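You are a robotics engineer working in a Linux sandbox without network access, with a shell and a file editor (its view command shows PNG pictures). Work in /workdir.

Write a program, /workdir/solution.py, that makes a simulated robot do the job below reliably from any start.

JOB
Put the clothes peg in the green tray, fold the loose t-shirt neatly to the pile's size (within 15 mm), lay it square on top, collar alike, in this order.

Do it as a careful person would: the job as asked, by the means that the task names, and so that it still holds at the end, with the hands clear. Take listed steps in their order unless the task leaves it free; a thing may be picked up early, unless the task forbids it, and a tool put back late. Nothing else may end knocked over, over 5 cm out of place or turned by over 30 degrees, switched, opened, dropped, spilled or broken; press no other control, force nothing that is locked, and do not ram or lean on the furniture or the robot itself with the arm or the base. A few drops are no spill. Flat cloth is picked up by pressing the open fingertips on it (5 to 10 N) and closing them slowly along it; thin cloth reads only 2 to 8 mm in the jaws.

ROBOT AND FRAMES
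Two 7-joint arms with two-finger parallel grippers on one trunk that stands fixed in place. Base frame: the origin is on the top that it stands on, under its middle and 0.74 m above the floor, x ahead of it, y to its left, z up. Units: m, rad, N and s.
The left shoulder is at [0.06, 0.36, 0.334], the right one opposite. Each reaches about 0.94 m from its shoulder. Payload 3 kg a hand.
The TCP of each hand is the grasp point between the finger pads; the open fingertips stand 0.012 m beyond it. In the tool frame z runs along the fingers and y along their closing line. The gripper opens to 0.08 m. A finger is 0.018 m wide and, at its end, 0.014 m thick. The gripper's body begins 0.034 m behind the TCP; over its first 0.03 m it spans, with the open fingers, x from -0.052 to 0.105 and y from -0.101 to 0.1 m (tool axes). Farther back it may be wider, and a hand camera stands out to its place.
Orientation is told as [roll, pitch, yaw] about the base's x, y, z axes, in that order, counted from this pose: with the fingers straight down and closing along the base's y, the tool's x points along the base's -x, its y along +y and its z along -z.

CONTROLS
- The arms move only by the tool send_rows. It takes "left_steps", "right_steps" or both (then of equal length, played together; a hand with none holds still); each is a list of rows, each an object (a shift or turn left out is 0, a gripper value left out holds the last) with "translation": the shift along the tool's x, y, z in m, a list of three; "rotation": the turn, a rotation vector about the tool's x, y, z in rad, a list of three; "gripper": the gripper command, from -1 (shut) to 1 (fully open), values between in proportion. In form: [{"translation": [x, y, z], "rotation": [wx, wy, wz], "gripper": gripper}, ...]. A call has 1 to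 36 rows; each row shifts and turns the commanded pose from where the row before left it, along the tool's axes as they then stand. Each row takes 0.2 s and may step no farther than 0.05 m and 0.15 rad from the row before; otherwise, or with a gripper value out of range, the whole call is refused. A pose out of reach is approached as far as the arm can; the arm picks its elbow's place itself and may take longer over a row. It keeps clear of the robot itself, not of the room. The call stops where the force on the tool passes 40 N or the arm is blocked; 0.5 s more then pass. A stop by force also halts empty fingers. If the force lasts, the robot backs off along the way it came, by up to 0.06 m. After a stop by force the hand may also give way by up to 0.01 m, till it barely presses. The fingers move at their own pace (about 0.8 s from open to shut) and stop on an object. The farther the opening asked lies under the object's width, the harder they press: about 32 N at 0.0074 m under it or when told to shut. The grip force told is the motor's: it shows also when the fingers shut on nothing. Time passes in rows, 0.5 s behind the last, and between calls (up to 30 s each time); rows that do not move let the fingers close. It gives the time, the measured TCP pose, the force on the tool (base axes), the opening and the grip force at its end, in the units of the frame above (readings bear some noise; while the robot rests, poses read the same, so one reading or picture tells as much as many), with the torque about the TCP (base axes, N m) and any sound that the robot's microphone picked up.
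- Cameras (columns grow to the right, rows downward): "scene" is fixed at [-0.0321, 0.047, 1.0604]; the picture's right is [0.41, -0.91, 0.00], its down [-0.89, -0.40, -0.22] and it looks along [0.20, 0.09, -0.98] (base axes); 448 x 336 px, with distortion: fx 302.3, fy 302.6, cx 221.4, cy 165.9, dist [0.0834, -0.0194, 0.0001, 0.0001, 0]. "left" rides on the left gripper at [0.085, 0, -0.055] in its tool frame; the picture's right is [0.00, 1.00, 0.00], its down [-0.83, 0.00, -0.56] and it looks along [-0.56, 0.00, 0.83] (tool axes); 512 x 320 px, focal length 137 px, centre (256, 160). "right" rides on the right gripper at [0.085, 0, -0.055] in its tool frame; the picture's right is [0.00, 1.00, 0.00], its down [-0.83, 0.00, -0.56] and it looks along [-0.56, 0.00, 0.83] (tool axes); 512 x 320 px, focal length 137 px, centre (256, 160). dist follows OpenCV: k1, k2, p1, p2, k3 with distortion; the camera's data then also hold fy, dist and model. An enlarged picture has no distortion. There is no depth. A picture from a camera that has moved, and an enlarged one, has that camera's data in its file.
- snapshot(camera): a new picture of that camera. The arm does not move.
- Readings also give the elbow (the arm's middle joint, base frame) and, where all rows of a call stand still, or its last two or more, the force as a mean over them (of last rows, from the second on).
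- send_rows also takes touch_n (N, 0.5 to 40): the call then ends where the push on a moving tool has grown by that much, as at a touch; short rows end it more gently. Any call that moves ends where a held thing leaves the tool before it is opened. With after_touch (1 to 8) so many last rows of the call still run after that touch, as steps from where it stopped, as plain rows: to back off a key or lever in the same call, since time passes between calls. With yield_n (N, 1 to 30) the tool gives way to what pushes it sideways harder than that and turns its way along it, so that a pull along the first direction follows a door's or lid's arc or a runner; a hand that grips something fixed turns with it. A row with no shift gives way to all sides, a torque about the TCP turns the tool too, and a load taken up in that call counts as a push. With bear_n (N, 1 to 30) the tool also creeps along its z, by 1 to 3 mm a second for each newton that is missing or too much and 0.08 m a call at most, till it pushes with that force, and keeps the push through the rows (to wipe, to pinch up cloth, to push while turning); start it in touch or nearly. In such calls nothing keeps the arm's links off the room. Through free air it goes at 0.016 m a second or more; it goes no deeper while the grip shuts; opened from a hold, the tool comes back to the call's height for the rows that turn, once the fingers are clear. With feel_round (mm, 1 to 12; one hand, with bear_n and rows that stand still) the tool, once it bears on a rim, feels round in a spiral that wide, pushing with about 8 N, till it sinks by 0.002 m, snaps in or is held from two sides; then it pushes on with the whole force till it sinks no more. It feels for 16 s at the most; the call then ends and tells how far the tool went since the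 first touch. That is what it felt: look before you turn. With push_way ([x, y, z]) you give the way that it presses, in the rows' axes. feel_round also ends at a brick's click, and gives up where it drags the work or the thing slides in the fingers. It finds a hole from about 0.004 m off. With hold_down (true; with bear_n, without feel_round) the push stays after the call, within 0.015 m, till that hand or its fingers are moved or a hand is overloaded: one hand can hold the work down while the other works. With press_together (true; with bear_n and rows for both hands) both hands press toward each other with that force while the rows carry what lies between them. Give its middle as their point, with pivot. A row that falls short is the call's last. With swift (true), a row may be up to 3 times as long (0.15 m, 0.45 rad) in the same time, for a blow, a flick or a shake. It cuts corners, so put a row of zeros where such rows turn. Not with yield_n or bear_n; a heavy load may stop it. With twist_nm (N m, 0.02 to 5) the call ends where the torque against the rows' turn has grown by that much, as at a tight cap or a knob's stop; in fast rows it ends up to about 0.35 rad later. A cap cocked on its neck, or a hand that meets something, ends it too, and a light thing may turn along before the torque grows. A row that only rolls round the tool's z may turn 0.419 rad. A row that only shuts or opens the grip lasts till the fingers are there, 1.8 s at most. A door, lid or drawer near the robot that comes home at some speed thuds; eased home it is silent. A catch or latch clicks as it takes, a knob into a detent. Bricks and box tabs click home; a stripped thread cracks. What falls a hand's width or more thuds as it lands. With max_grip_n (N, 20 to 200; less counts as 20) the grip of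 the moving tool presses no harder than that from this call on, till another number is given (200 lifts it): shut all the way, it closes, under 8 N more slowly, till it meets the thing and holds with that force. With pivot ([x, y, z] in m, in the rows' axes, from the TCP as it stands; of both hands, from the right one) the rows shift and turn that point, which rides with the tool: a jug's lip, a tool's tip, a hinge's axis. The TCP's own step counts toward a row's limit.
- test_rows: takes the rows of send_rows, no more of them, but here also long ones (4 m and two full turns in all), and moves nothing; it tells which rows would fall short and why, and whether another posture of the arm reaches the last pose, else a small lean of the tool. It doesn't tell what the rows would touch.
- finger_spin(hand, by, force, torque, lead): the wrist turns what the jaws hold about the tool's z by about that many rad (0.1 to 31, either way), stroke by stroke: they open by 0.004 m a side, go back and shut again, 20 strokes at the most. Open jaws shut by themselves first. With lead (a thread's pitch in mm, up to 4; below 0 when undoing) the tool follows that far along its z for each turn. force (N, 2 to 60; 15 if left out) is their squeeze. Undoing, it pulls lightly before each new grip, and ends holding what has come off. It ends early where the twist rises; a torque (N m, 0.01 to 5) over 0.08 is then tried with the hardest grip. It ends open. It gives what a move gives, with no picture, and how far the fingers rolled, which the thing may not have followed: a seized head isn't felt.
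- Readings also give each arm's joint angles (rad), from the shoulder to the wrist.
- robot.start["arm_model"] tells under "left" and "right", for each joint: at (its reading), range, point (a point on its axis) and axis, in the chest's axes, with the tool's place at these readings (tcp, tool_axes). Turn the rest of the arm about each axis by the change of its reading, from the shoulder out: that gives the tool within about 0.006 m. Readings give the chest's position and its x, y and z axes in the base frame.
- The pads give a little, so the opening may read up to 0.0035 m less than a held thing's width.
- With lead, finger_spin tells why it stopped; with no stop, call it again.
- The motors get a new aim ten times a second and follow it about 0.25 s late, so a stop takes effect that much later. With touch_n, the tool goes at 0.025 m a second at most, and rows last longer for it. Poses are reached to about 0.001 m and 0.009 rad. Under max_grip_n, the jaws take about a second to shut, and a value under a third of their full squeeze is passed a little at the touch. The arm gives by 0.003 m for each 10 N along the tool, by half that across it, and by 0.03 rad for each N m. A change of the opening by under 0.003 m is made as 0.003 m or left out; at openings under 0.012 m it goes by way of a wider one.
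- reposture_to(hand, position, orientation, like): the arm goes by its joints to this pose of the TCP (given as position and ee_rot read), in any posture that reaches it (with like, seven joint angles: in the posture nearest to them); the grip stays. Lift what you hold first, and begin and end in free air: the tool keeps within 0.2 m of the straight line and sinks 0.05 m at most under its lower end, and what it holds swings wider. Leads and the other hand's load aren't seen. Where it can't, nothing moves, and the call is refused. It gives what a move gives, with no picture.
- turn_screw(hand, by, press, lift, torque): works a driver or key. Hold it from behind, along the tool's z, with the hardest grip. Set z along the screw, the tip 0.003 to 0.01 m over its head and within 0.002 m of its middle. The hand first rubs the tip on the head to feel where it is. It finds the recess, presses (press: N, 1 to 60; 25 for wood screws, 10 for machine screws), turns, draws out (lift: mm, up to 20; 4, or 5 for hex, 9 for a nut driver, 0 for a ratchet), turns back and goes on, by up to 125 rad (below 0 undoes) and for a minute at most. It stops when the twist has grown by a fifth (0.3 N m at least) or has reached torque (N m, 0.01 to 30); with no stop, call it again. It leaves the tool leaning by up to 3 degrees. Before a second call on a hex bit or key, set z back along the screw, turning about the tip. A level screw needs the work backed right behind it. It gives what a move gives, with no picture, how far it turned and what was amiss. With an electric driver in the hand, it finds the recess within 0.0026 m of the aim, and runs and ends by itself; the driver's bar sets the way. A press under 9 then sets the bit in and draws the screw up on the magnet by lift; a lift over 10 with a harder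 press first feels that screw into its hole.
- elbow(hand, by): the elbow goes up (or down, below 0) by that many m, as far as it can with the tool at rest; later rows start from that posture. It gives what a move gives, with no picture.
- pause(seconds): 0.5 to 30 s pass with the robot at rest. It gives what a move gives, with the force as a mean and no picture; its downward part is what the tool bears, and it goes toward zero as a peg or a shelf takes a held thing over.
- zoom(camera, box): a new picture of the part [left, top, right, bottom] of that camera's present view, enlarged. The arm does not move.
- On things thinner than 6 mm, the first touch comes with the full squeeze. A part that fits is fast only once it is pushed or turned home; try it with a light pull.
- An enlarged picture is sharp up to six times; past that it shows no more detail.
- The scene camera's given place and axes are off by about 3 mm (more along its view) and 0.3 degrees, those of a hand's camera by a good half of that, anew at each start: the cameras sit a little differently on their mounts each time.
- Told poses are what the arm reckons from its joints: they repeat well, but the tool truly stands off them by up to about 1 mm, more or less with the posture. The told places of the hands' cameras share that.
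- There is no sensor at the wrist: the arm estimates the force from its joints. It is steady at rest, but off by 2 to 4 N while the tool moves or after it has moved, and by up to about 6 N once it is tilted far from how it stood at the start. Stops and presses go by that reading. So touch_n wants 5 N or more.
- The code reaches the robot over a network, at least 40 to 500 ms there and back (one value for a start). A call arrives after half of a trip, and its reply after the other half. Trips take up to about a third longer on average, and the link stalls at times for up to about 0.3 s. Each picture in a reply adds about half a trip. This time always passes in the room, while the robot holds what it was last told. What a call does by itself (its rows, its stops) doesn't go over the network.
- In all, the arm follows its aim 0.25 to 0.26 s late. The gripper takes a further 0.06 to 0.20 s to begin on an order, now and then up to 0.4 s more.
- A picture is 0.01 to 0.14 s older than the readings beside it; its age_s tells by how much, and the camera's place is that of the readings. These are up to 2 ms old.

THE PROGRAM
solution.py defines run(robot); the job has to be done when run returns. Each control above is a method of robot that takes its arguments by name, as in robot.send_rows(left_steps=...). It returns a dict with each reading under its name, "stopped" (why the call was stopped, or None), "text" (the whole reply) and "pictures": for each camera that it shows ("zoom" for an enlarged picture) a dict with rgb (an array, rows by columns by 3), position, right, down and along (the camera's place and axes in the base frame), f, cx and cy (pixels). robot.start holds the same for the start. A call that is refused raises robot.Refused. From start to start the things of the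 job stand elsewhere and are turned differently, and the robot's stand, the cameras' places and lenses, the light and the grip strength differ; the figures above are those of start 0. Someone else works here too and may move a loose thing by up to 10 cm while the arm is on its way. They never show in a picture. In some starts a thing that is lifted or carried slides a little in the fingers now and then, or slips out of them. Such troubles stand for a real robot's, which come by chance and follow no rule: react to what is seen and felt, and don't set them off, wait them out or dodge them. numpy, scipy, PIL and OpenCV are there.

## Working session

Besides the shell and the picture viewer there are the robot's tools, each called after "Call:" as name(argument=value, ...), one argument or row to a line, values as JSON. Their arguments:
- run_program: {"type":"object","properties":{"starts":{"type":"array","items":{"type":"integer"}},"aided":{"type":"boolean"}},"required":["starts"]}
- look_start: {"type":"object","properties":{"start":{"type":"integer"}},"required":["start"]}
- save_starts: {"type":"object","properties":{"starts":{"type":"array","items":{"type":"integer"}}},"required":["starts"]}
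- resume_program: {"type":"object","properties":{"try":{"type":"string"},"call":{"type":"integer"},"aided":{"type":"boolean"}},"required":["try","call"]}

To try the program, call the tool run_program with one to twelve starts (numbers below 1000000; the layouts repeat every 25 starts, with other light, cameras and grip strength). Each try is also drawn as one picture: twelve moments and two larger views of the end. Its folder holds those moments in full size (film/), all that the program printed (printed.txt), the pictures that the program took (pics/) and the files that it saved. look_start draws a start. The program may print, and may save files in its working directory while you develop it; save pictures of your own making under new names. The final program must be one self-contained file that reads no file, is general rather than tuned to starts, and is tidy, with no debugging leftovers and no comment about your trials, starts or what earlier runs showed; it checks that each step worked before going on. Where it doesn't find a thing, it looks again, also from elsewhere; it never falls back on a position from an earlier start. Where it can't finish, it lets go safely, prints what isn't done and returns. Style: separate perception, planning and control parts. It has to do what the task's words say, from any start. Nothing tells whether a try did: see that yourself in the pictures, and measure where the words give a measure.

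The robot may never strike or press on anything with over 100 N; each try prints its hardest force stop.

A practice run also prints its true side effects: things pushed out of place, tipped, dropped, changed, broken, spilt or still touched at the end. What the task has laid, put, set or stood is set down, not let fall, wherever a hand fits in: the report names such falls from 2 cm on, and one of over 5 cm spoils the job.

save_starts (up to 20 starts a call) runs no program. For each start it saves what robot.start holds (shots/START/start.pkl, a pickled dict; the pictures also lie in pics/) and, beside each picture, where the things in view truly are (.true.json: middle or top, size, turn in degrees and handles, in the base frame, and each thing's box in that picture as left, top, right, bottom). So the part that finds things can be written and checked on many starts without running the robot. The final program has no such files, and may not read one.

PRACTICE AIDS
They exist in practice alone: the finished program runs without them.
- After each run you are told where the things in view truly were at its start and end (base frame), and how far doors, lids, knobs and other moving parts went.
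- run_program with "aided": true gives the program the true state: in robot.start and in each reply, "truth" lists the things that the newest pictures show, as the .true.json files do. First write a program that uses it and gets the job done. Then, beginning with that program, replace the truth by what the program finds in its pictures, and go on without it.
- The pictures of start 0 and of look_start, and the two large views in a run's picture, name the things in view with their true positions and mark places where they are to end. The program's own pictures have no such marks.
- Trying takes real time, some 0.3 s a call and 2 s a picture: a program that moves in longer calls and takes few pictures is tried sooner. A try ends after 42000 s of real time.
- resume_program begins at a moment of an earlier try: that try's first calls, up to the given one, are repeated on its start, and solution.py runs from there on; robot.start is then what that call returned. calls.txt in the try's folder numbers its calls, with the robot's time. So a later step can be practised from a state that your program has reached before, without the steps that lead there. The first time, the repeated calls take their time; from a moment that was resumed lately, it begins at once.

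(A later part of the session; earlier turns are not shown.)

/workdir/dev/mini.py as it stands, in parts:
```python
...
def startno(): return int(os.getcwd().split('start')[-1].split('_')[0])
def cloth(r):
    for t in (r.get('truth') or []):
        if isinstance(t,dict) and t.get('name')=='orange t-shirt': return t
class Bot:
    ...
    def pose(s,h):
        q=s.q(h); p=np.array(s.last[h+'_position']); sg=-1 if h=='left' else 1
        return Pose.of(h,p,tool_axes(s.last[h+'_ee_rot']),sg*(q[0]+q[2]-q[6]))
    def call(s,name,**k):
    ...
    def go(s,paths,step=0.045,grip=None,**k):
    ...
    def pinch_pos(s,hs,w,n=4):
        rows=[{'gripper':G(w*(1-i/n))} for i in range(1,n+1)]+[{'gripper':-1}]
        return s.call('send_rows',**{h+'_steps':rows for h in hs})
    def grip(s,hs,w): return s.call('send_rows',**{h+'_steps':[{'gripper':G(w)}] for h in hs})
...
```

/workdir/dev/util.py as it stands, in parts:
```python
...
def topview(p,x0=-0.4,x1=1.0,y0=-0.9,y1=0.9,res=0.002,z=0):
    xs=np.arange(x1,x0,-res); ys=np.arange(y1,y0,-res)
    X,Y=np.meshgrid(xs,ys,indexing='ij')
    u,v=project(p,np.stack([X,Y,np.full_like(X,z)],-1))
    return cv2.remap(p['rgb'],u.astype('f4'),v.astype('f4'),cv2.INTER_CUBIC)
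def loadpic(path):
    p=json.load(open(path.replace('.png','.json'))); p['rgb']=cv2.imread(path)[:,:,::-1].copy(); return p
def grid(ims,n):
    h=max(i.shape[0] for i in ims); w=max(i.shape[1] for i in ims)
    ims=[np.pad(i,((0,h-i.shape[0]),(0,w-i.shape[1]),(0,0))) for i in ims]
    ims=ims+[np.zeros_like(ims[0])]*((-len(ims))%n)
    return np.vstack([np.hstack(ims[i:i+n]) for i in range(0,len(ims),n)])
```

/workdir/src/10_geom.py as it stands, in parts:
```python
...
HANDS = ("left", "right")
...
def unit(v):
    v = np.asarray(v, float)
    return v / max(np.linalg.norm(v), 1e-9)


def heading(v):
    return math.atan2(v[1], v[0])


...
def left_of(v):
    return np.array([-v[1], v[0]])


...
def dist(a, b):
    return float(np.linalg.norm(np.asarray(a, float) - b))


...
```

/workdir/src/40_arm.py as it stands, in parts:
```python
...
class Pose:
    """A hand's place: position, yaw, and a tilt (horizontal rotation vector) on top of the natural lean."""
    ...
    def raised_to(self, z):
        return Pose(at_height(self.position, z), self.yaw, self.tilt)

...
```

```bash
cd /workdir; cat src/40_arm.py; cat dev/mini.py; cat solution.py
```

```text
# ---------------------------------------------------------------- planning: arms

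WRIST_ARM, WRIST_ANGLE = 0.225, 0.402
HAND_BALLS = np.array([[x, y, z, r] for x, y, z, r in [
    (0.0, 0.0, -0.075, 0.055), (0.0, 0.065, -0.07, 0.042), (0.0, -0.065, -0.07, 0.042),
    (0.08, 0.0, -0.065, 0.032), (0.0, 0.0, -0.14, 0.055), (0.0, 0.0, -0.22, 0.06)]])
ARM_RADII = np.array([0.07, 0.06, 0.075, 0.065, 0.065, 0.065, 0.07])
BALL_RADII = np.r_[ARM_RADII, HAND_BALLS[:, 3]]


def azimuth(hand, point):
    return heading(np.asarray(point)[:2] - SHOULDER[hand][:2])


def radius(hand, point):
    return dist(point[:2], SHOULDER[hand][:2])


def natural_lean(hand, point):
    """Lean that keeps the wrist neither cramped nor stretched (above 0: wrist outwards)."""
    r, h = radius(hand, point), point[2] - SHOULDER[hand][2]
    needed = np.interp(point[2], [0.03, 0.15, 0.35], [0.185, 0.25, 0.30])
    least = WRIST_ANGLE + math.asin(np.clip((needed - r) / WRIST_ARM, -1, 0.55))
    d = math.hypot(r, h)
    sine = (0.685 ** 2 - d * d - WRIST_ARM ** 2) / (2 * WRIST_ARM * d)
    most = WRIST_ANGLE - math.atan2(h, r) + math.asin(np.clip(sine, -1, 1))
    return max(least, 0.0) + min(most, 0.0)


class Pose:
    """A hand's place: position, yaw, and a tilt (horizontal rotation vector) on top of the natural lean."""

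    def __init__(self, position, yaw, tilt=(0.0, 0.0)):
        self.position = np.array(position, float)
        self.yaw = float(yaw)
        self.tilt = np.array(tilt, float)

    def towards(self, other, share):
        return Pose(self.position + share * (other.position - self.position),
                    self.yaw + share * (other.yaw - self.yaw), self.tilt + share * (other.tilt - self.tilt))

    def moved(self, shift):
        return Pose(self.position + shift, self.yaw, self.tilt)

    def raised_to(self, z):
        return Pose(at_height(self.position, z), self.yaw, self.tilt)

    def axes(self, hand):
        tilt = self.tilt + natural_lean(hand, self.position) * left_of(direction(azimuth(hand, self.position)))
        lean = turn_about(at_height(unit(tilt), 0.0), np.linalg.norm(tilt))
        return lean @ turn_about((0, 0, 1), self.yaw) @ FINGERS_DOWN

    @staticmethod
    def of(hand, position, axes, yaw_near):
        up = -axes[:, 2]
        tilt = unit([-up[1], up[0]]) * math.acos(np.clip(up[2], -1, 1))
        upright = turn_about(at_height(unit(tilt), 0.0), -np.linalg.norm(tilt)) @ axes
        yaw = yaw_near + wrap(heading(-upright[:2, 0]) - yaw_near)
        return Pose(position, yaw, tilt - natural_lean(hand, position) * left_of(direction(azimuth(hand, position))))


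class Arm:
    """Kinematics of one arm, with the least-motion rule by which it follows rows."""

    def __init__(self, hand, model, chest):
        self.hand = hand
        self.zero = np.array(model["at"])
        self.limits = np.array(model["range"])
        self.points = np.array(model["point"]) + chest
        self.joint_axes = np.array([unit(a) for a in model["axis"]])
        self.tcp = np.array(model["tcp"]) + chest
        self.tool = np.array(model["tool_axes"]).T

    def forward(self, joints):
        turn, shift = np.eye(3), np.zeros(3)
        points, axes = np.empty((7, 3)), np.empty((7, 3))
        for i in range(7):
            points[i], axes[i] = turn @ self.points[i] + shift, turn @ self.joint_axes[i]
            turn = turn @ turn_about(self.joint_axes[i], joints[i] - self.zero[i])
            shift = points[i] - turn @ self.points[i]
        return points, axes, turn @ self.tcp + shift, turn @ self.tool

    def follow(self, joints, position, axes, rounds=2):
        joints = np.array(joints, float)
        for _ in range(rounds):
            points, joint_axes, tcp, tool = self.forward(joints)
            jacobian = np.vstack([np.cross(joint_axes, tcp - points).T, joint_axes.T])
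            error = np.r_[position - tcp, rotvec(axes @ tool.T)]
            joints += jacobian.T @ np.linalg.solve(jacobian @ jacobian.T + 2e-5 * np.eye(6), error)
        return joints

    def elbow_up(self, pose):
        """Joint angles for this pose with the elbow above the line from shoulder to wrist."""
        sign = -1 if self.hand == "left" else 1
        angle = azimuth(self.hand, pose.position)
        joints = np.array([sign * angle, 0.0, 0.0, 2.1, 0.0, 1.04, sign * (angle - pose.yaw)])
        _, _, tcp, tool = self.forward(joints)
        goal = pose.axes(self.hand)
        turn = rotvec(goal @ tool.T)
        for share in (0.25, 0.5, 0.75, 1.0):
            axes = turn_about(unit(turn), share * np.linalg.norm(turn)) @ tool
            joints = self.follow(joints, tcp + share * (pose.position - tcp), axes)
        return joints

    def balls(self, joints):
        """Centres of the balls (radii BALL_RADII) that stand in for the links and the hand, and the TCP."""
        p, _, tcp, tool = self.forward(joints)
        links = [0.4 * p[1] + 0.6 * p[2], p[2], p[3]] + [p[3] + s * (p[4] - p[3]) for s in (0.25, 0.5, 0.75, 1.0)]
        return np.vstack([links, tcp + HAND_BALLS[:, :3] @ tool.T]), tcp

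    def joint_margin(self, joints):
        return float(np.minimum(joints - self.limits[:, 0], self.limits[:, 1] - joints).min())


def sample_paths(starts, paths, step, turn_step=0.13):
    """Cuts the hands' waypoint lists (of equal length) into poses one row apart."""
    rows = {hand: [] for hand in paths}
    last = dict(starts)
    for goals in zip(*paths.values()):
        goals = dict(zip(paths, goals))
        shares = np.linspace(0, 1, 7)
        need = np.zeros(6)
        for hand, goal in goals.items():
            axes = [last[hand].towards(goal, s).axes(hand) for s in shares]
            turns = [np.linalg.norm(rotvec(b @ a.T)) / turn_step for a, b in zip(axes, axes[1:])]
            need = np.maximum(need, np.maximum(turns, dist(last[hand].position, goal.position) / 6 / step))
        total = np.r_[0, np.cumsum(need + 1e-6)]
        count = max(1, math.ceil(total[-1] - 0.01))
        for share in np.interp(np.arange(1, count + 1) / count * total[-1], total, shares):
            for hand, goal in goals.items():
                rows[hand].append(last[hand].towards(goal, share))
        last.update(goals)
    return rows

import os, sys, time
sys.path.insert(0,'/workdir/dev')
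from truthroom import truth_room
LOG=open('log.txt','w')
def log(*a): print(*a,file=LOG,flush=True)
def G(w): return float(np.clip(w/0.04-1,-1,1))
def startno(): return int(os.getcwd().split('start')[-1].split('_')[0])
def cloth(r):
    for t in (r.get('truth') or []):
        if isinstance(t,dict) and t.get('name')=='orange t-shirt': return t
class Bot:
    def __init__(s,robot):
        s.r=robot; s.last=robot.start; s.n=0; s.room=truth_room(startno())
        m=robot.start.get('arm_model')
        s.arms={h:Arm(h,m[h],np.array([0,0,0.334])) for h in HANDS}
    def q(s,h): return np.array(s.last[h+'_joint angles'])
    def pose(s,h):
        q=s.q(h); p=np.array(s.last[h+'_position']); sg=-1 if h=='left' else 1
        return Pose.of(h,p,tool_axes(s.last[h+'_ee_rot']),sg*(q[0]+q[2]-q[6]))
    def call(s,name,**k):
        t=time.time(); r=getattr(s.r,name)(**k); s.n+=1
        if 'left_position' in r: s.last=r
        log(f'#{s.n} {name} real {time.time()-t:.1f}s t={r.get("time_s")} stop={r.get("stopped")}')
        if 'left_position' in r:
            for h in HANDS: log(f'    {h} p={r.get(h+"_position")} rot={r.get(h+"_ee_rot")} F={r.get(h+"_force")} w={r.get(h+"_gripper_width")} g={r.get(h+"_grasp_force")} J={r[h+"_joint angles"]}')
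        extra=[l for l in r['text'].split('\n') if not l.startswith(('left_','right_','time_s','chest','left joints','right joints','taken')) and 'times; it has' not in l]
        if extra: log('    TEXT',' | '.join(extra)[:400])
        t=cloth(r)
        if t and 'left_position' in r: log('    cloth',t['own_corners'],'neck',t['neck'],'open',t['lies_open'],'top',t['top_z'])
        return r
    def go(s,paths,step=0.045,grip=None,**k):
        poses=sample_paths({h:s.pose(h) for h in paths},paths,step); rows={}
        for h,v in poses.items():
            q=s.q(h); p=np.array(s.last[h+'_position']); R=tool_axes(s.last[h+'_ee_rot']); rows[h]=[]; worst=1
            for P in v:
                Q=P.axes(h); row={'translation':(R.T@(P.position-p)).tolist(),'rotation':rotvec(R.T@Q).tolist()}
                g=grip.get(h) if isinstance(grip,dict) else grip
                if g is not None: row['gripper']=G(g)
                rows[h].append(row); p,R=P.position,Q
                q=s.arms[h].follow(q,p,R); B,_=s.arms[h].balls(q)
                worst=min(worst,(s.room['back_t']+0.095-B[:,:2]@s.room['back']-BALL_RADII).min())
            log('   wall',h,round(worst,3),'pred',q.round(2))
            if worst<-0.02: raise Trouble('wall')
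        for i in range(0,len(rows[h]),36):
            r=s.call('send_rows',**{h+'_steps':v[i:i+36] for h,v in rows.items()},**k)
            if r['stopped']: break
        return r
    def upright(s,h,P):
        s.call('reposture_to',hand=h,position=P.position.tolist(),orientation=Rotation.from_matrix(P.axes(h)@FINGERS_DOWN).as_euler('xyz').tolist(),like=s.arms[h].elbow_up(P).tolist())
    def pinch(s,hs,w,n=4,f=7):
        rows=[{'gripper':G(w)}]*2+[{'gripper':G(w*(1-i/n))} for i in range(1,n+1)]
        return s.call('send_rows',**{h+'_steps':rows for h in hs},bear_n=f)
    def pinch_pos(s,hs,w,n=4):
        rows=[{'gripper':G(w*(1-i/n))} for i in range(1,n+1)]+[{'gripper':-1}]
        return s.call('send_rows',**{h+'_steps':rows for h in hs})
    def grip(s,hs,w): return s.call('send_rows',**{h+'_steps':[{'gripper':G(w)}] for h in hs})
def from0(t,xy):
    c=np.array(t['centre'])[:2]; a=heading(np.array(t['own_corners'][3])[:2]-c); c0=np.array([0.269,0.153]); a0=np.arctan2(0.043-0.153,0.214-0.269)
    return c+turn_2d(a-a0)@(np.array(xy)-c0)
def near_yaw(y,ref): return ref+wrap(y-ref,np.pi)
import itertools
import math

import cv2
import numpy as np
from scipy import ndimage, optimize
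from scipy.spatial.transform import Rotation

cv2.setNumThreads(1)

HANDS = ("left", "right")
OTHER = {"left": "right", "right": "left"}
SHOULDER = {"left": np.array([0.06, 0.36, 0.334]), "right": np.array([0.06, -0.36, 0.334])}
FINGERS_DOWN = np.diag([-1.0, 1.0, -1.0])
CAMERA_IN_TOOL = np.array([0.085, 0.0, -0.055])
FULL_OPENING = 0.08


class Trouble(Exception):
    """A step did not work out; the message says which."""


# ---------------------------------------------------------------- geometry

def unit(v):
    v = np.asarray(v, float)
    return v / max(np.linalg.norm(v), 1e-9)


def heading(v):
    return math.atan2(v[1], v[0])


def direction(angle):
    return np.array([math.cos(angle), math.sin(angle)])


def left_of(v):
    return np.array([-v[1], v[0]])


def wrap(angle, period=2 * math.pi):
    return (angle + period / 2) % period - period / 2


def dist(a, b):
    return float(np.linalg.norm(np.asarray(a, float) - b))


def at_height(xy, z):
    return np.array([xy[0], xy[1], z], float)


def turn_2d(angle):
    c, s = math.cos(angle), math.sin(angle)
    return np.array([[c, -s], [s, c]])


def turn_about(axis, angle):
    x, y, z = axis
    c, s = math.cos(angle), math.sin(angle)
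    k = 1 - c
    return np.array([[c + x * x * k, x * y * k - z * s, x * z * k + y * s],
                     [x * y * k + z * s, c + y * y * k, y * z * k - x * s],
                     [x * z * k - y * s, y * z * k + x * s, c + z * z * k]])


def rotvec(matrix):
    v = np.array([matrix[2, 1] - matrix[1, 2], matrix[0, 2] - matrix[2, 0], matrix[1, 0] - matrix[0, 1]]) / 2
    sine, cosine = math.sqrt(v @ v), (np.trace(matrix) - 1) / 2
    if cosine < -0.99:
        return Rotation.from_matrix(matrix).as_rotvec()
    return v if sine < 1e-9 else v * math.atan2(sine, cosine) / sine


def tool_axes(rpy):
    return Rotation.from_euler("xyz", rpy).as_matrix() @ FINGERS_DOWN


def rectangle(centre, angle, length, width):
    corners = np.array([[1, 1], [-1, 1], [-1, -1], [1, -1]]) * [length / 2, width / 2]
    return corners @ turn_2d(angle).T + centre


# ---------------------------------------------------------------- planning: arms

WRIST_ARM, WRIST_ANGLE = 0.225, 0.402
HAND_BALLS = np.array([[x, y, z, r] for x, y, z, r in [
    (0.0, 0.0, -0.075, 0.055), (0.0, 0.065, -0.07, 0.042), (0.0, -0.065, -0.07, 0.042),
    (0.08, 0.0, -0.065, 0.032), (0.0, 0.0, -0.14, 0.055), (0.0, 0.0, -0.22, 0.06)]])
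ARM_RADII = np.array([0.07, 0.06, 0.075, 0.065, 0.065, 0.065, 0.07])
BALL_RADII = np.r_[ARM_RADII, HAND_BALLS[:, 3]]


def azimuth(hand, point):
    return heading(np.asarray(point)[:2] - SHOULDER[hand][:2])


def radius(hand, point):
    return dist(point[:2], SHOULDER[hand][:2])


def natural_lean(hand, point):
    """Lean that keeps the wrist neither cramped nor stretched (above 0: wrist outwards)."""
    r, h = radius(hand, point), point[2] - SHOULDER[hand][2]
    needed = np.interp(point[2], [0.03, 0.15, 0.35], [0.185, 0.25, 0.30])
    least = WRIST_ANGLE + math.asin(np.clip((needed - r) / WRIST_ARM, -1, 0.55))
    d = math.hypot(r, h)
    sine = (0.685 ** 2 - d * d - WRIST_ARM ** 2) / (2 * WRIST_ARM * d)
    most = WRIST_ANGLE - math.atan2(h, r) + math.asin(np.clip(sine, -1, 1))
    return max(least, 0.0) + min(most, 0.0)


class Pose:
    """A hand's place: position, yaw, and a tilt (horizontal rotation vector) on top of the natural lean."""

    def __init__(self, position, yaw, tilt=(0.0, 0.0)):
        self.position = np.array(position, float)
        self.yaw = float(yaw)
        self.tilt = np.array(tilt, float)

    def towards(self, other, share):
        return Pose(self.position + share * (other.position - self.position),
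                    self.yaw + share * (other.yaw - self.yaw), self.tilt + share * (other.tilt - self.tilt))

    def moved(self, shift):
        return Pose(self.position + shift, self.yaw, self.tilt)

    def raised_to(self, z):
        return Pose(at_height(self.position, z), self.yaw, self.tilt)

    def axes(self, hand):
        tilt = self.tilt + natural_lean(hand, self.position) * left_of(direction(azimuth(hand, self.position)))
        lean = turn_about(at_height(unit(tilt), 0.0), np.linalg.norm(tilt))
        return lean @ turn_about((0, 0, 1), self.yaw) @ FINGERS_DOWN

    @staticmethod
    def of(hand, position, axes, yaw_near):
        up = -axes[:, 2]
        tilt = unit([-up[1], up[0]]) * math.acos(np.clip(up[2], -1, 1))
        upright = turn_about(at_height(unit(tilt), 0.0), -np.linalg.norm(tilt)) @ axes
        yaw = yaw_near + wrap(heading(-upright[:2, 0]) - yaw_near)
        return Pose(position, yaw, tilt - natural_lean(hand, position) * left_of(direction(azimuth(hand, position))))


class Arm:
    """Kinematics of one arm, with the least-motion rule by which it follows rows."""

    def __init__(self, hand, model, chest):
        self.hand = hand
        self.zero = np.array(model["at"])
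        self.limits = np.array(model["range"])
        self.points = np.array(model["point"]) + chest
        self.joint_axes = np.array([unit(a) for a in model["axis"]])
        self.tcp = np.array(model["tcp"]) + chest
        self.tool = np.array(model["tool_axes"]).T

    def forward(self, joints):
        turn, shift = np.eye(3), np.zeros(3)
        points, axes = np.empty((7, 3)), np.empty((7, 3))
        for i in range(7):
            points[i], axes[i] = turn @ self.points[i] + shift, turn @ self.joint_axes[i]
            turn = turn @ turn_about(self.joint_axes[i], joints[i] - self.zero[i])
            shift = points[i] - turn @ self.points[i]
        return points, axes, turn @ self.tcp + shift, turn @ self.tool

    def follow(self, joints, position, axes, rounds=2):
        joints = np.array(joints, float)
        for _ in range(rounds):
            points, joint_axes, tcp, tool = self.forward(joints)
            jacobian = np.vstack([np.cross(joint_axes, tcp - points).T, joint_axes.T])
            error = np.r_[position - tcp, rotvec(axes @ tool.T)]
            joints += jacobian.T @ np.linalg.solve(jacobian @ jacobian.T + 2e-5 * np.eye(6), error)
        return joints

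    def elbow_up(self, pose):
        """Joint angles for this pose with the elbow above the line from shoulder to wrist."""
        sign = -1 if self.hand == "left" else 1
        angle = azimuth(self.hand, pose.position)
        joints = np.array([sign * angle, 0.0, 0.0, 2.1, 0.0, 1.04, sign * (angle - pose.yaw)])
        _, _, tcp, tool = self.forward(joints)
        goal = pose.axes(self.hand)
        turn = rotvec(goal @ tool.T)
        for share in (0.25, 0.5, 0.75, 1.0):
            axes = turn_about(unit(turn), share * np.linalg.norm(turn)) @ tool
            joints = self.follow(joints, tcp + share * (pose.position - tcp), axes)
        return joints

    def balls(self, joints):
        """Centres of the balls (radii BALL_RADII) that stand in for the links and the hand, and the TCP."""
        p, _, tcp, tool = self.forward(joints)
        links = [0.4 * p[1] + 0.6 * p[2], p[2], p[3]] + [p[3] + s * (p[4] - p[3]) for s in (0.25, 0.5, 0.75, 1.0)]
        return np.vstack([links, tcp + HAND_BALLS[:, :3] @ tool.T]), tcp

    def joint_margin(self, joints):
        return float(np.minimum(joints - self.limits[:, 0], self.limits[:, 1] - joints).min())


def sample_paths(starts, paths, step, turn_step=0.13):
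    """Cuts the hands' waypoint lists (of equal length) into poses one row apart."""
    rows = {hand: [] for hand in paths}
    last = dict(starts)
    for goals in zip(*paths.values()):
        goals = dict(zip(paths, goals))
        shares = np.linspace(0, 1, 7)
        need = np.zeros(6)
        for hand, goal in goals.items():
            axes = [last[hand].towards(goal, s).axes(hand) for s in shares]
            turns = [np.linalg.norm(rotvec(b @ a.T)) / turn_step for a, b in zip(axes, axes[1:])]
            need = np.maximum(need, np.maximum(turns, dist(last[hand].position, goal.position) / 6 / step))
        total = np.r_[0, np.cumsum(need + 1e-6)]
        count = max(1, math.ceil(total[-1] - 0.01))
        for share in np.interp(np.arange(1, count + 1) / count * total[-1], total, shares):
            for hand, goal in goals.items():
                rows[hand].append(last[hand].towards(goal, share))
        last.update(goals)
    return rows

import os, sys, time
sys.path.insert(0,'/workdir/dev')
from truthroom import truth_room
LOG=open('log.txt','w')
def log(*a): print(*a,file=LOG,flush=True)
def G(w): return float(np.clip(w/0.04-1,-1,1))
def startno(): return int(os.getcwd().split('start')[-1].split('_')[0])
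def cloth(r):
    for t in (r.get('truth') or []):
        if isinstance(t,dict) and t.get('name')=='orange t-shirt': return t
class Bot:
    def __init__(s,robot):
        s.r=robot; s.last=robot.start; s.n=0; s.room=truth_room(startno())
        m=robot.start.get('arm_model')
        s.arms={h:Arm(h,m[h],np.array([0,0,0.334])) for h in HANDS}
    def q(s,h): return np.array(s.last[h+'_joint angles'])
    def pose(s,h):
        q=s.q(h); p=np.array(s.last[h+'_position']); sg=-1 if h=='left' else 1
        return Pose.of(h,p,tool_axes(s.last[h+'_ee_rot']),sg*(q[0]+q[2]-q[6]))
    def call(s,name,**k):
        t=time.time(); r=getattr(s.r,name)(**k); s.n+=1
        if 'left_position' in r: s.last=r
        log(f'#{s.n} {name} real {time.time()-t:.1f}s t={r.get("time_s")} stop={r.get("stopped")}')
        if 'left_position' in r:
            for h in HANDS: log(f'    {h} p={r.get(h+"_position")} rot={r.get(h+"_ee_rot")} F={r.get(h+"_force")} w={r.get(h+"_gripper_width")} g={r.get(h+"_grasp_force")} J={r[h+"_joint angles"]}')
        extra=[l for l in r['text'].split('\n') if not l.startswith(('left_','right_','time_s','chest','left joints','right joints','taken')) and 'times; it has' not in l]
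        if extra: log('    TEXT',' | '.join(extra)[:400])
        t=cloth(r)
        if t and 'left_position' in r: log('    cloth',t['own_corners'],'neck',t['neck'],'open',t['lies_open'],'top',t['top_z'])
        return r
    def go(s,paths,step=0.045,grip=None,**k):
        poses=sample_paths({h:s.pose(h) for h in paths},paths,step); rows={}
        for h,v in poses.items():
            q=s.q(h); p=np.array(s.last[h+'_position']); R=tool_axes(s.last[h+'_ee_rot']); rows[h]=[]; worst=1
            for P in v:
                Q=P.axes(h); row={'translation':(R.T@(P.position-p)).tolist(),'rotation':rotvec(R.T@Q).tolist()}
                g=grip.get(h) if isinstance(grip,dict) else grip
                if g is not None: row['gripper']=G(g)
                rows[h].append(row); p,R=P.position,Q
                q=s.arms[h].follow(q,p,R); B,_=s.arms[h].balls(q)
                worst=min(worst,(s.room['back_t']+0.095-B[:,:2]@s.room['back']-BALL_RADII).min())
            log('   wall',h,round(worst,3),'pred',q.round(2))
            if worst<-0.02: raise Trouble('wall')
        for i in range(0,len(rows[h]),36):
            r=s.call('send_rows',**{h+'_steps':v[i:i+36] for h,v in rows.items()},**k)
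            if r['stopped']: break
        return r
    def upright(s,h,P):
        s.call('reposture_to',hand=h,position=P.position.tolist(),orientation=Rotation.from_matrix(P.axes(h)@FINGERS_DOWN).as_euler('xyz').tolist(),like=s.arms[h].elbow_up(P).tolist())
    def pinch(s,hs,w,n=4,f=7):
        rows=[{'gripper':G(w)}]*2+[{'gripper':G(w*(1-i/n))} for i in range(1,n+1)]
        return s.call('send_rows',**{h+'_steps':rows for h in hs},bear_n=f)
    def pinch_pos(s,hs,w,n=4):
        rows=[{'gripper':G(w*(1-i/n))} for i in range(1,n+1)]+[{'gripper':-1}]
        return s.call('send_rows',**{h+'_steps':rows for h in hs})
    def grip(s,hs,w): return s.call('send_rows',**{h+'_steps':[{'gripper':G(w)}] for h in hs})
def from0(t,xy):
    c=np.array(t['centre'])[:2]; a=heading(np.array(t['own_corners'][3])[:2]-c); c0=np.array([0.269,0.153]); a0=np.arctan2(0.043-0.153,0.214-0.269)
    return c+turn_2d(a-a0)@(np.array(xy)-c0)
def near_yaw(y,ref): return ref+wrap(y-ref,np.pi)
def run(robot):
    b=Bot(robot); s=startno(); v=s//25; t=cloth(robot.start); P=Pose
    q=from0(t,(0.232,0.045)); d=from0(t,(0.22,0.032))-q
    yaw=near_yaw(heading(d)+(np.pi/2 if v%2 else 0),azimuth('left',q)-0.3)
    b.upright('right',P([0.52,-0.3,0.35],0.5))
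    b.go({'left':[P([*q,0.15],yaw),P([*q,0.02],yaw)]},grip=0.035)
    if v<4: b.pinch(['left'],0.035)
    else:
        b.go({'left':[P([*q,0.0150],yaw)]}); b.pinch_pos(['left'],0.035)
    X=0.42
    b.go({'left':[P([*q,0.35],yaw),P([X,0.0,0.58],yaw),P([X,-0.02,0.52],yaw),P([X,0.30,0.22],yaw)]},step=0.04)
    b.go({'right':[P([X,0.02,0.30],1.57)]},grip=0.035)
    b.call('zoom',camera='right',box=[128,0,384,160]); r=b.call('snapshot',camera='scene')
    oc=np.array(cloth(r)['own_corners']); g=oc[2,:2]+[0,0.004]
    yr=1.57 if v%2 else 0
    b.go({'right':[P([*g,0.10],yr),P([*g,0.021],yr)]})
    if v<4: b.pinch(['right'],0.035)
    else:
        b.go({'right':[P([*g,0.0150],yr)]}); b.pinch_pos(['right'],0.035)
    yl=near_yaw(1.57 if v%2 else 0,yaw)
    away=(v//2)%2==0
    x0=0.26 if away else 0.50
    b.go({'right':[P([*g,0.25],yr),P([x0,-0.2,0.44],yr)],'left':[P([X,0.26,0.3],yl),P([x0,0.24,0.44],yl)]})
    f0=None
    for i in range(7):
        r=b.go({'right':[P([x0,-0.2-0.0075*(i+1),0.44],yr)]*2,'left':[P([x0,0.24+0.0075*(i+1),0.44],yl)]*2})
        f=(r['right_force'][1]-r['left_force'][1])/2; log('SEP',r['left_position'][1]-r['right_position'][1],f)
        f0=f if f0 is None else f0
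        if f>f0+1.5: break
    y1,y2=r['left_position'][1]-0.005,r['right_position'][1]+0.005
    pts=[(0.16,0.42),(0.16,0.33),(0.50,0.07),(0.55,0.025)] if away else [(0.60,0.42),(0.60,0.33),(0.26,0.07),(0.21,0.025)]
    b.go({'right':[P([x,y2,z],yr) for x,z in pts],'left':[P([x,y1,z],yl) for x,z in pts]},step=0.03)
    b.grip(HANDS,0.04); x=pts[-1][0]
    b.go({'right':[P([x,y2,0.15],yr),P([0.38,0.02,0.42],0.5)],'left':[P([x,y1,0.15],yl),P([0.45,0.55,0.3],yl)]},grip={'right':0.08})
    b.call('snapshot',camera='right'); b.call('zoom',camera='right',box=[96,0,416,200]); b.call('snapshot',camera='scene')
    for box in ([128,0,256,80],[256,0,384,80],[128,80,256,160],[256,80,384,160]): b.call('zoom',camera='right',box=box)
```

```bash
cd /workdir; cat dev/truthroom.py dev/util.py; cat dev/t5.py
```

```text
import json, numpy as np
def truth_room(s):
    t=json.load(open(f'/workdir/shots/{s%25}/pics/000_scene.true.json'))['things']
    for c in ('left','right'):
        t+=json.load(open(f'/workdir/shots/{s%25}/pics/000_{c}.true.json'))['things']
    g=lambda n:[x for x in t if x['name']==n and 'centre' in x]
    pile=max(g('folded orange t-shirt'),key=lambda x:x['centre'][2])
    if s%25==5: sign=dict(centre=[-0.015,0.63,0],yaw=90)
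    elif s%25==15: sign=None
    else: sign=g('price sign')[0]
    if sign is None: sign=g('price sign')[0] if g('price sign') else dict(centre=[0.833,-0.326,0],yaw=-45)
    a=np.radians(sign['yaw']); along=np.array([np.cos(a),np.sin(a)]); back=np.array([-along[1],along[0]])
    c=np.array(sign['centre'][:2])
    return dict(along=along,back=back,front_t=c@back-0.635,back_t=c@back+0.12,s0=c@along+0.36-1.45,s1=c@along+0.36,
        sign=c,pile=pile,tray=g('green tray')[0],peg=g('clothes peg')[0],heap=g('orange t-shirt')[0])
if __name__=='__main__':
    for s in range(25):
        r=truth_room(s); f=lambda x:np.round([np.array(x['centre'][:2])@r['along'],np.array(x['centre'][:2])@r['back']],2)
        print(s,r['along'].round(2),'front %.3f back %.3f'%(r['front_t'],r['back_t']),'pile',f(r['pile']),round(r['pile']['yaw']-np.degrees(np.arctan2(*r['along'][::-1]))),'tray',f(r['tray']),'heap',f(r['heap']))
import pickle, numpy as np, cv2, json
def project(p, P):
    P=np.asarray(P,float)
    d=P-np.asarray(p['position'])
    z=d@np.asarray(p['along']); x=d@np.asarray(p['right'])/z; y=d@np.asarray(p['down'])/z
    if p.get('dist') is not None:
        k1,k2,p1,p2,k3=p['dist']; r2=x*x+y*y; s=1+k1*r2+k2*r2*r2+k3*r2**3
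        x,y=x*s+2*p1*x*y+p2*(r2+2*x*x), y*s+p1*(r2+2*y*y)+2*p2*x*y
        z=np.where(r2>2.0,-1,z)
    u=p['cx']+p['f']*x; v=p['cy']+p.get('fy',p['f'])*y
    return np.where(z>0,u,-1e4),np.where(z>0,v,-1e4)
def topview(p,x0=-0.4,x1=1.0,y0=-0.9,y1=0.9,res=0.002,z=0):
    xs=np.arange(x1,x0,-res); ys=np.arange(y1,y0,-res)
    X,Y=np.meshgrid(xs,ys,indexing='ij')
    u,v=project(p,np.stack([X,Y,np.full_like(X,z)],-1))
    return cv2.remap(p['rgb'],u.astype('f4'),v.astype('f4'),cv2.INTER_CUBIC)
def loadpic(path):
    p=json.load(open(path.replace('.png','.json'))); p['rgb']=cv2.imread(path)[:,:,::-1].copy(); return p
def grid(ims,n):
    h=max(i.shape[0] for i in ims); w=max(i.shape[1] for i in ims)
    ims=[np.pad(i,((0,h-i.shape[0]),(0,w-i.shape[1]),(0,0))) for i in ims]
    ims=ims+[np.zeros_like(ims[0])]*((-len(ims))%n)
    return np.vstack([np.hstack(ims[i:i+n]) for i in range(0,len(ims),n)])
import sys; sys.path.insert(0,'dev')
from util import *; from truthroom import *
exec(open('src/10_geom.py').read())
half=np.array([[0.055,0],[0.16,-0.045],[0.25,-0.10],[0.205,-0.185],[0.16,-0.16],[0.16,-0.44]]); T=np.vstack([half,half[::-1]*[-1,1]]); T=np.c_[T[:,1]+0.22,T[:,0]]
out=np.vstack([a+(b-a)*s for a,b in zip(T,np.roll(T,-1,0)) for s in np.linspace(0,1,max(2,int(dist(a,b)/0.02)),endpoint=False)])
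res=0.005; px=lambda P:np.round((np.array([1.0,0.9])-np.asarray(P))/res).astype(np.int32)[...,::-1]
ims=[]
for s in range(25):
    r=truth_room(s); m=np.zeros((280,360),np.uint8)
    cv2.fillPoly(m,[px([r['along']*a+r['back']*b for a,b in [(r['s0'],r['front_t']),(r['s1'],r['front_t']),(r['s1'],r['back_t']-0.05),(r['s0'],r['back_t']-0.05)]])],1)
    for k in ('pile','tray'): cv2.fillPoly(m,[px(rectangle(r[k]['centre'][:2],np.radians(r[k]['yaw']),*r[k]['size'][:2]))],0)
    cv2.circle(m,px([0,0]).tolist(),int(0.05/res),0,-1)
    for y in (0.36,-0.36): cv2.circle(m,px([0.06,y]).tolist(),int(0.085/res),0,-1); cv2.fillPoly(m,[px(rectangle([0.0,y],0,0.16,0.19))],0)
    cv2.fillPoly(m,[px(rectangle([-0.2,0],0,0.4,0.06))],0)
    sd=(ndimage.distance_transform_edt(m)-ndimage.distance_transform_edt(1-m))*res
    X,Y=np.meshgrid(np.arange(0.1,0.7,0.01),np.arange(-0.5,0.5,0.01)); C=np.c_[X.ravel(),Y.ravel()]; best=[]
    for a in np.arange(-180,180,15):
        P=px(C[:,None]+out@turn_2d(np.radians(a)).T); c=sd[np.clip(P[...,1],0,279),np.clip(P[...,0],0,359)].min(1); i=c.argmax(); best.append((c[i],a,C[i]))
    print('%2d'%s,' '.join('%3d'%round(b[0]*100) for b in best))
    im=cv2.cvtColor(m*200,cv2.COLOR_GRAY2BGR)
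    for sel,col in ((lambda a:abs(a)<90,(0,0,255)),(lambda a:abs(a)>90,(255,0,0))):
        c,a,p=max([b for b in best if sel(b[1])],key=lambda b:b[0]); cv2.polylines(im,[px(p+T@turn_2d(np.radians(a)).T)],True,col,1)
    cv2.putText(im,str(s),(5,20),0,0.7,(0,255,255),2); ims.append(im)
print('  ',' '.join('%3d'%(a//10) for a in np.arange(-180,180,15)))
cv2.imwrite('dev/a.png',grid([ims[i] for i in (0,3,6,12,20,8,1,23,24,4,21,5)],4))
```

View /workdir/start0/pics/000_scene.png

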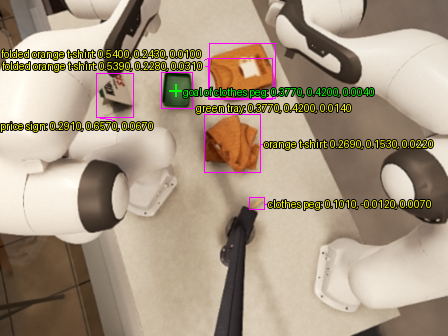

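View /workdir/dev/a.png

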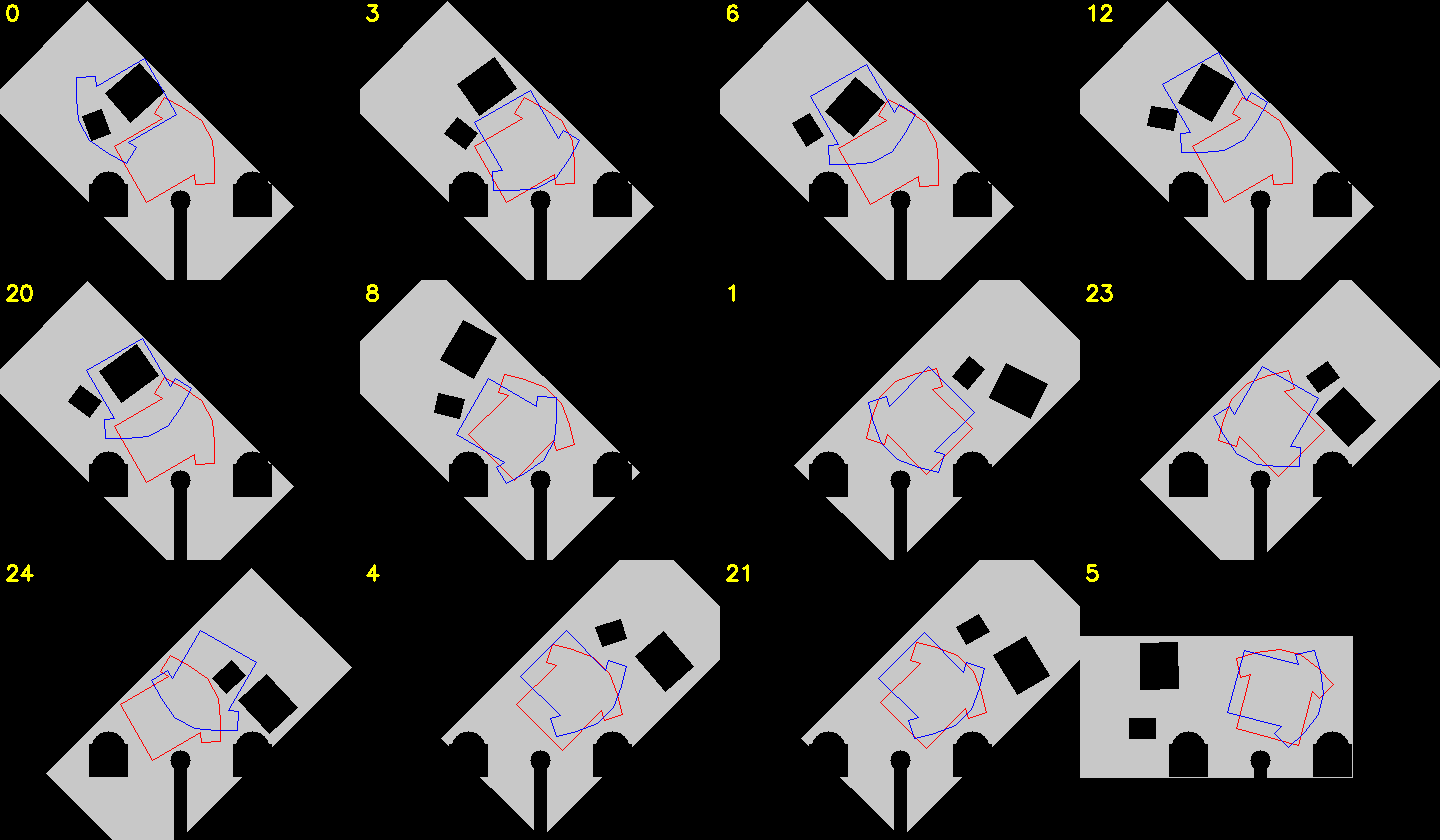

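```bash
cd /workdir; ls runs/008_start55 runs/008_start55/pics runs/008_start55/film; cat shots/0/pics/000_scene.true.json; python dev/truthroom.py; cat runs/008_start55/calls.txt
```

```text
runs/008_start55:
calls.txt
film
film.png
log.txt
pics
printed.txt
solution.py

runs/008_start55/film:
00_0s.png
01_6s.png
02_13s.png
03_20s.png
04_22s.png
05_29s.png
06_29s.png
07_35s.png
08_46s.png
09_51s.png
10_52s.png
11_53s.png

runs/008_start55/pics:
000_left.json
000_left.png
000_right.json
000_right.png
000_scene.json
000_scene.png
009_zoom.json
009_zoom.png
010_scene.json
010_scene.png
025_right.json
025_right.png
026_zoom.json
026_zoom.png
027_scene.json
027_scene.png
028_zoom.json
028_zoom.png
029_zoom.json
029_zoom.png
030_zoom.json
030_zoom.png
031_zoom.json
031_zoom.png
{"time_s": 0.0, "things": [{"name": "clothes peg", "centre": [0.101, -0.012, 0.007], "size": [0.074, 0.011, 0.017], "yaw": -30.0, "tilt": 2, "foot_top_z": [-0.002, 0.017], "box": [249, 197, 264, 209]}, {"name": "green tray", "top": [0.377, 0.42, 0.004], "size": [0.084, 0.114], "yaw": 111.0}, {"name": "orange t-shirt", "centre": [0.269, 0.153, 0.022], "corners": [[0.221, 0.034, 0.005], [0.356, 0.083, 0.015], [0.336, 0.22, 0.017], [0.174, 0.21, 0.011]], "top_z": 0.065, "own_corners": [[0.32, 0.132, 0.003], [0.262, 0.152, 0.002], [0.292, 0.219, 0.001], [0.214, 0.043, 0.002]], "lies_open": 0.22, "neck": [0.212, 0.163, 0.002], "box": [204, 114, 260, 172]}, {"name": "folded orange t-shirt", "centre": [0.539, 0.228, 0.031], "size": [0.189, 0.229, 0.021], "yaw": 42.0, "tilt": 0, "foot_top_z": [0.021, 0.042], "box": [209, 43, 275, 98]}, {"name": "folded orange t-shirt", "centre": [0.54, 0.243, 0.01], "size": [0.189, 0.229, 0.021], "yaw": 39.0, "tilt": 0, "foot_top_z": [-0.002, 0.022], "box": [208, 58, 272, 99]},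 {"name": "green tray", "centre": [0.377, 0.42, 0.014], "size": [0.13, 0.1, 0.028], "yaw": 21.0, "tilt": 0, "foot_top_z": [0.0, 0.028], "box": [161, 72, 192, 108]}, {"name": "price sign", "centre": [0.291, 0.657, 0.067], "size": [0.21, 0.117, 0.134], "yaw": 45.0, "tilt": 0, "foot_top_z": [0.0, 0.134], "box": [96, 73, 133, 117]}]}0 [0.71 0.71] front -0.376 back 0.379 pile [ 0.54 -0.22] -3 tray [0.56 0.03] heap [ 0.3  -0.08]
1 [ 0.71 -0.71] front -0.276 back 0.479 pile [ 0.73 -0.1 ] 18 tray [0.62 0.14] heap [0.43 0.03]
2 [0.71 0.71] front -0.377 back 0.378 pile [ 0.59 -0.24] 1 tray [0.74 0.01] heap [ 0.37 -0.06]
3 [0.71 0.71] front -0.376 back 0.379 pile [ 0.59 -0.21] -9 tray [0.52 0.04] heap [ 0.23 -0.08]
4 [ 0.71 -0.71] front -0.276 back 0.479 pile [ 0.79 -0.09] -4 tray [0.7 0.2] heap [ 0.45 -0.04]
5 [0. 1.] front -0.620 back 0.135 pile [ 0.51 -0.47] 1 tray [ 0.59 -0.16] heap [ 0.23 -0.4 ]
6 [0.71 0.71] front -0.376 back 0.379 pile [ 0.49 -0.17] 3 tray [0.58 0.08] heap [ 0.24 -0.13]
7 [0.71 0.71] front -0.377 back 0.378 pile [ 0.73 -0.22] -6 tray [0.6  0.12] heap [ 0.4  -0.08]
8 [0.71 0.71] front -0.377 back 0.378 pile [ 0.72 -0.21] 15 tray [0.59 0.06] heap [ 0.41 -0.12]
9 [0.71 0.71] front -0.377 back 0.378 pile [ 0.67 -0.18] 12 tray [0.69 0.11] heap [ 0.4  -0.12]
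10 [0.71 0.71] front -0.377 back 0.378 pile [ 0.71 -0.22] -10 tray [0.57 0.06] heap [ 0.4  -0.17]
11 [0.71 0.71] front -0.377 back 0.378 pile [ 0.6  -0.22] -4 tray [0.64 0.06] heap [ 0.41 -0.1 ]
12 [0.71 0.71] front -0.376 back 0.379 pile [ 0.57 -0.19] 14 tray [0.64 0.06] heap [ 0.25 -0.09]
13 [0.71 0.71] front -0.377 back 0.378 pile [ 0.73 -0.2 ] 21 tray [0.66 0.1 ] heap [ 0.35 -0.14]
14 [0.71 0.71] front -0.377 back 0.378 pile [ 0.74 -0.2 ] 16 tray [0.59 0.1 ] heap [ 0.4  -0.08]
15 [ 0.71 -0.71] front -0.276 back 0.479 pile [ 0.76 -0.13] 5 tray [0.64 0.22] heap [ 0.48 -0.01]
16 [0.71 0.71] front -0.377 back 0.378 pile [ 0.68 -0.18] -17 tray [0.64 0.08] heap [ 0.42 -0.12]
17 [0.71 0.71] front -0.377 back 0.378 pile [ 0.64 -0.19] 13 tray [0.62 0.11] heap [ 0.38 -0.04]
18 [0.71 0.71] front -0.377 back 0.378 pile [ 0.66 -0.18] -20 tray [0.71 0.09] heap [ 0.38 -0.15]
19 [0.71 0.71] front -0.377 back 0.378 pile [ 0.72 -0.21] 19 tray [0.6  0.08] heap [ 0.42 -0.15]
20 [0.71 0.71] front -0.376 back 0.379 pile [ 0.56 -0.2 ] -9 tray [0.62 0.06] heap [ 0.23 -0.11]
21 [ 0.71 -0.71] front -0.276 back 0.479 pile [ 0.76 -0.09] -14 tray [0.72 0.21] heap [0.49 0.01]
22 [0.71 0.71] front -0.377 back 0.378 pile [ 0.7  -0.23] 9 tray [0.59 0.03] heap [ 0.37 -0.15]
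23 [ 0.71 -0.71] front -0.276 back 0.479 pile [ 0.53 -0.08] -1 tray [0.59 0.15] heap [0.31 0.06]
24 [ 0.71 -0.71] front -0.276 back 0.479 pile [ 0.51 -0.11] -2 tray [0.47 0.12] heap [0.21 0.02]
1 2.5 s reposture_to
2 5.5 s send_rows
3 12.8 s send_rows
4 19.5 s send_rows
5 22.0 s send_rows
6 22.2 s zoom
7 22.5 s snapshot
8 26.3 s send_rows
9 29.2 s send_rows
10 33.0 s send_rows
11 34.1 s send_rows
12 35.2 s send_rows
13 36.4 s send_rows
14 37.5 s send_rows
15 45.6 s send_rows
16 47.3 s send_rows
17 51.0 s send_rows
18 51.2 s snapshot
19 51.5 s zoom
20 51.8 s snapshot
21 52.0 s zoom
22 52.3 s zoom
23 52.6 s zoom
24 52.9 s zoom
```

View /workdir/runs/008_start55/film.png

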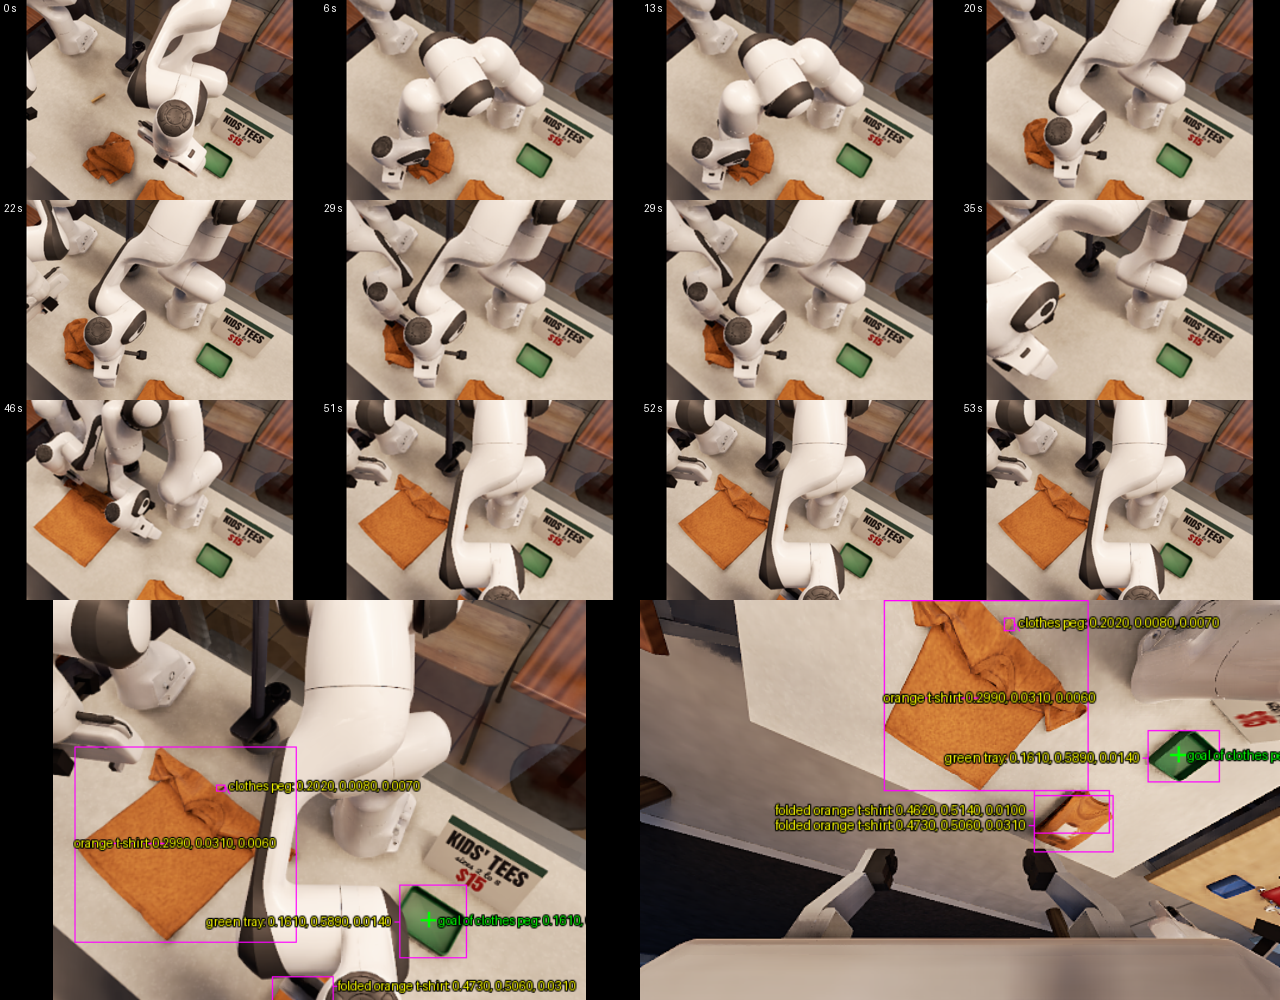

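```bash
cd /workdir; cat > dev/tv.py <<'E'
import sys; sys.path.insert(0,'/workdir/dev')
from util import *
ims=[]
for f in sys.argv[1:]:
    p=loadpic(f); ims.append(topview(p,0.0,0.8,-0.4,0.4,0.0016)[:,:,::-1])
cv2.imwrite('/workdir/dev/a.png',grid(ims,3))
E
python dev/tv.py runs/008_start{55,105,155}/pics/026_zoom.png 2>&1 | tail -1; ls runs/008_start105/pics runs/008_start155/pics | grep zoom.png
```

```text
FileNotFoundError: [Errno 2] No such file or directory: 'runs/008_start105/pics/026_zoom.json'
009_zoom.png
025_zoom.png
027_zoom.png
028_zoom.png
029_zoom.png
030_zoom.png
010_zoom.png
026_zoom.png
028_zoom.png
029_zoom.png
030_zoom.png
031_zoom.png
```

```bash
cd /workdir; tail -12 runs/008_start55/log.txt | cut -c1-260
python - <<'E'
import re
s=open('/workdir/dev/mini.py').read()
s=s.replace("m=robot.start.get('arm_model')","import pickle; m=robot.start.get('arm_model') or pickle.load(open(f'/workdir/shots/{startno()%25}/start.pkl','rb'))['arm_model']")
s+='''
def runno(): return int(os.getcwd().split('/')[-1].split('_')[0])
def look(b,y=0.0,x=0.36,other=(0.45,0.55,0.3),z=0.42,side=True):
    pl,pr=b.pose('left'),b.pose('right')
    b.go({'right':[pr.raised_to(max(0.15,pr.position[2])),Pose([x,y,z],0.5)],'left':[pl.raised_to(max(0.15,pl.position[2])),Pose(other,pl.yaw)]},grip={'right':0.08})
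    b.call('zoom',camera='right',box=[96,0,416,200])
    return cloth(b.call('snapshot',camera='scene'))
'''
open('/workdir/dev/mini.py','w').write(s)
E
cat > dev/exp.py <<'E'
def run(robot):
    b=Bot(robot); P=Pose
    t=cloth(b.call('snapshot',camera='scene')); oc=np.array(t['own_corners'])[:,:2]
    hl,hr=(oc[0],oc[1]) if oc[0,1]>oc[1,1] else (oc[1],oc[0])
    u=unit(hl-hr); n=left_of(u)
    gl,gr=hl-0.017*u+0.015*n,hr+0.017*u+0.015*n
    yl,yr=heading(-u),heading(u)
    b.go({'left':[P([*gl,0.15],yl),P([*gl,0.022],yl)],'right':[P([*gr,0.15],yr),P([*gr,0.022],yr)]},grip=0.035)
    b.go({'left':[P([*gl,0.015],yl)],'right':[P([*gr,0.015],yr)]}); b.pinch_pos(HANDS,0.035)
    h=dist(gl,gr)/2-0.005
    pts=[(0.42,0.25),(0.30,0.47),(0.17,0.47),(0.17,0.41),(0.54,0.06),(0.59,0.025)]
    b.go({'left':[P([x,h+0.02,z],-1.57) for x,z in pts],'right':[P([x,-h+0.02,z],1.57) for x,z in pts]},step=0.035)
    b.grip(HANDS,0.04)
    look(b)
E
cat src/10_geom.py src/40_arm.py dev/mini.py dev/exp.py > solution.py
```

```text
   wall left 0.088 pred [-0.88 -0.33  0.41  2.48  0.16  0.97 -0.58]
#17 send_rows real 12.4s t=51.0 stop=None
    left p=[0.4487, 0.5506, 0.301] rot=[0.005, 0.0, 0.0] F=[-2.3, 0.4, -0.9] w=0.0398 g=0.1 J=[-0.986, -0.354, 0.513, 2.485, 0.202, 0.976, -0.614]
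    right p=[0.383, 0.0217, 0.4186] rot=[-0.005, 0.011, 0.494] F=[-1.2, -1.4, -1.1] w=0.0796 g=0.2 J=[-0.574, -0.642, 1.155, 2.016, 0.579, 1.456, -0.086]
    cloth [[0.516, 0.162, 0.002], [0.483, -0.154, 0.004], [0.192, -0.18, 0.009], [0.209, 0.262, 0.004]] neck [0.267, 0.035, 0.015] open 0.75 top 0.036
#18 snapshot real 0.9s t=None stop=None
#19 zoom real 0.6s t=None stop=None
#20 snapshot real 0.6s t=None stop=None
#21 zoom real 0.6s t=None stop=None
#22 zoom real 0.5s t=None stop=None
#23 zoom real 0.5s t=None stop=None
#24 zoom real 0.6s t=None stop=None
```

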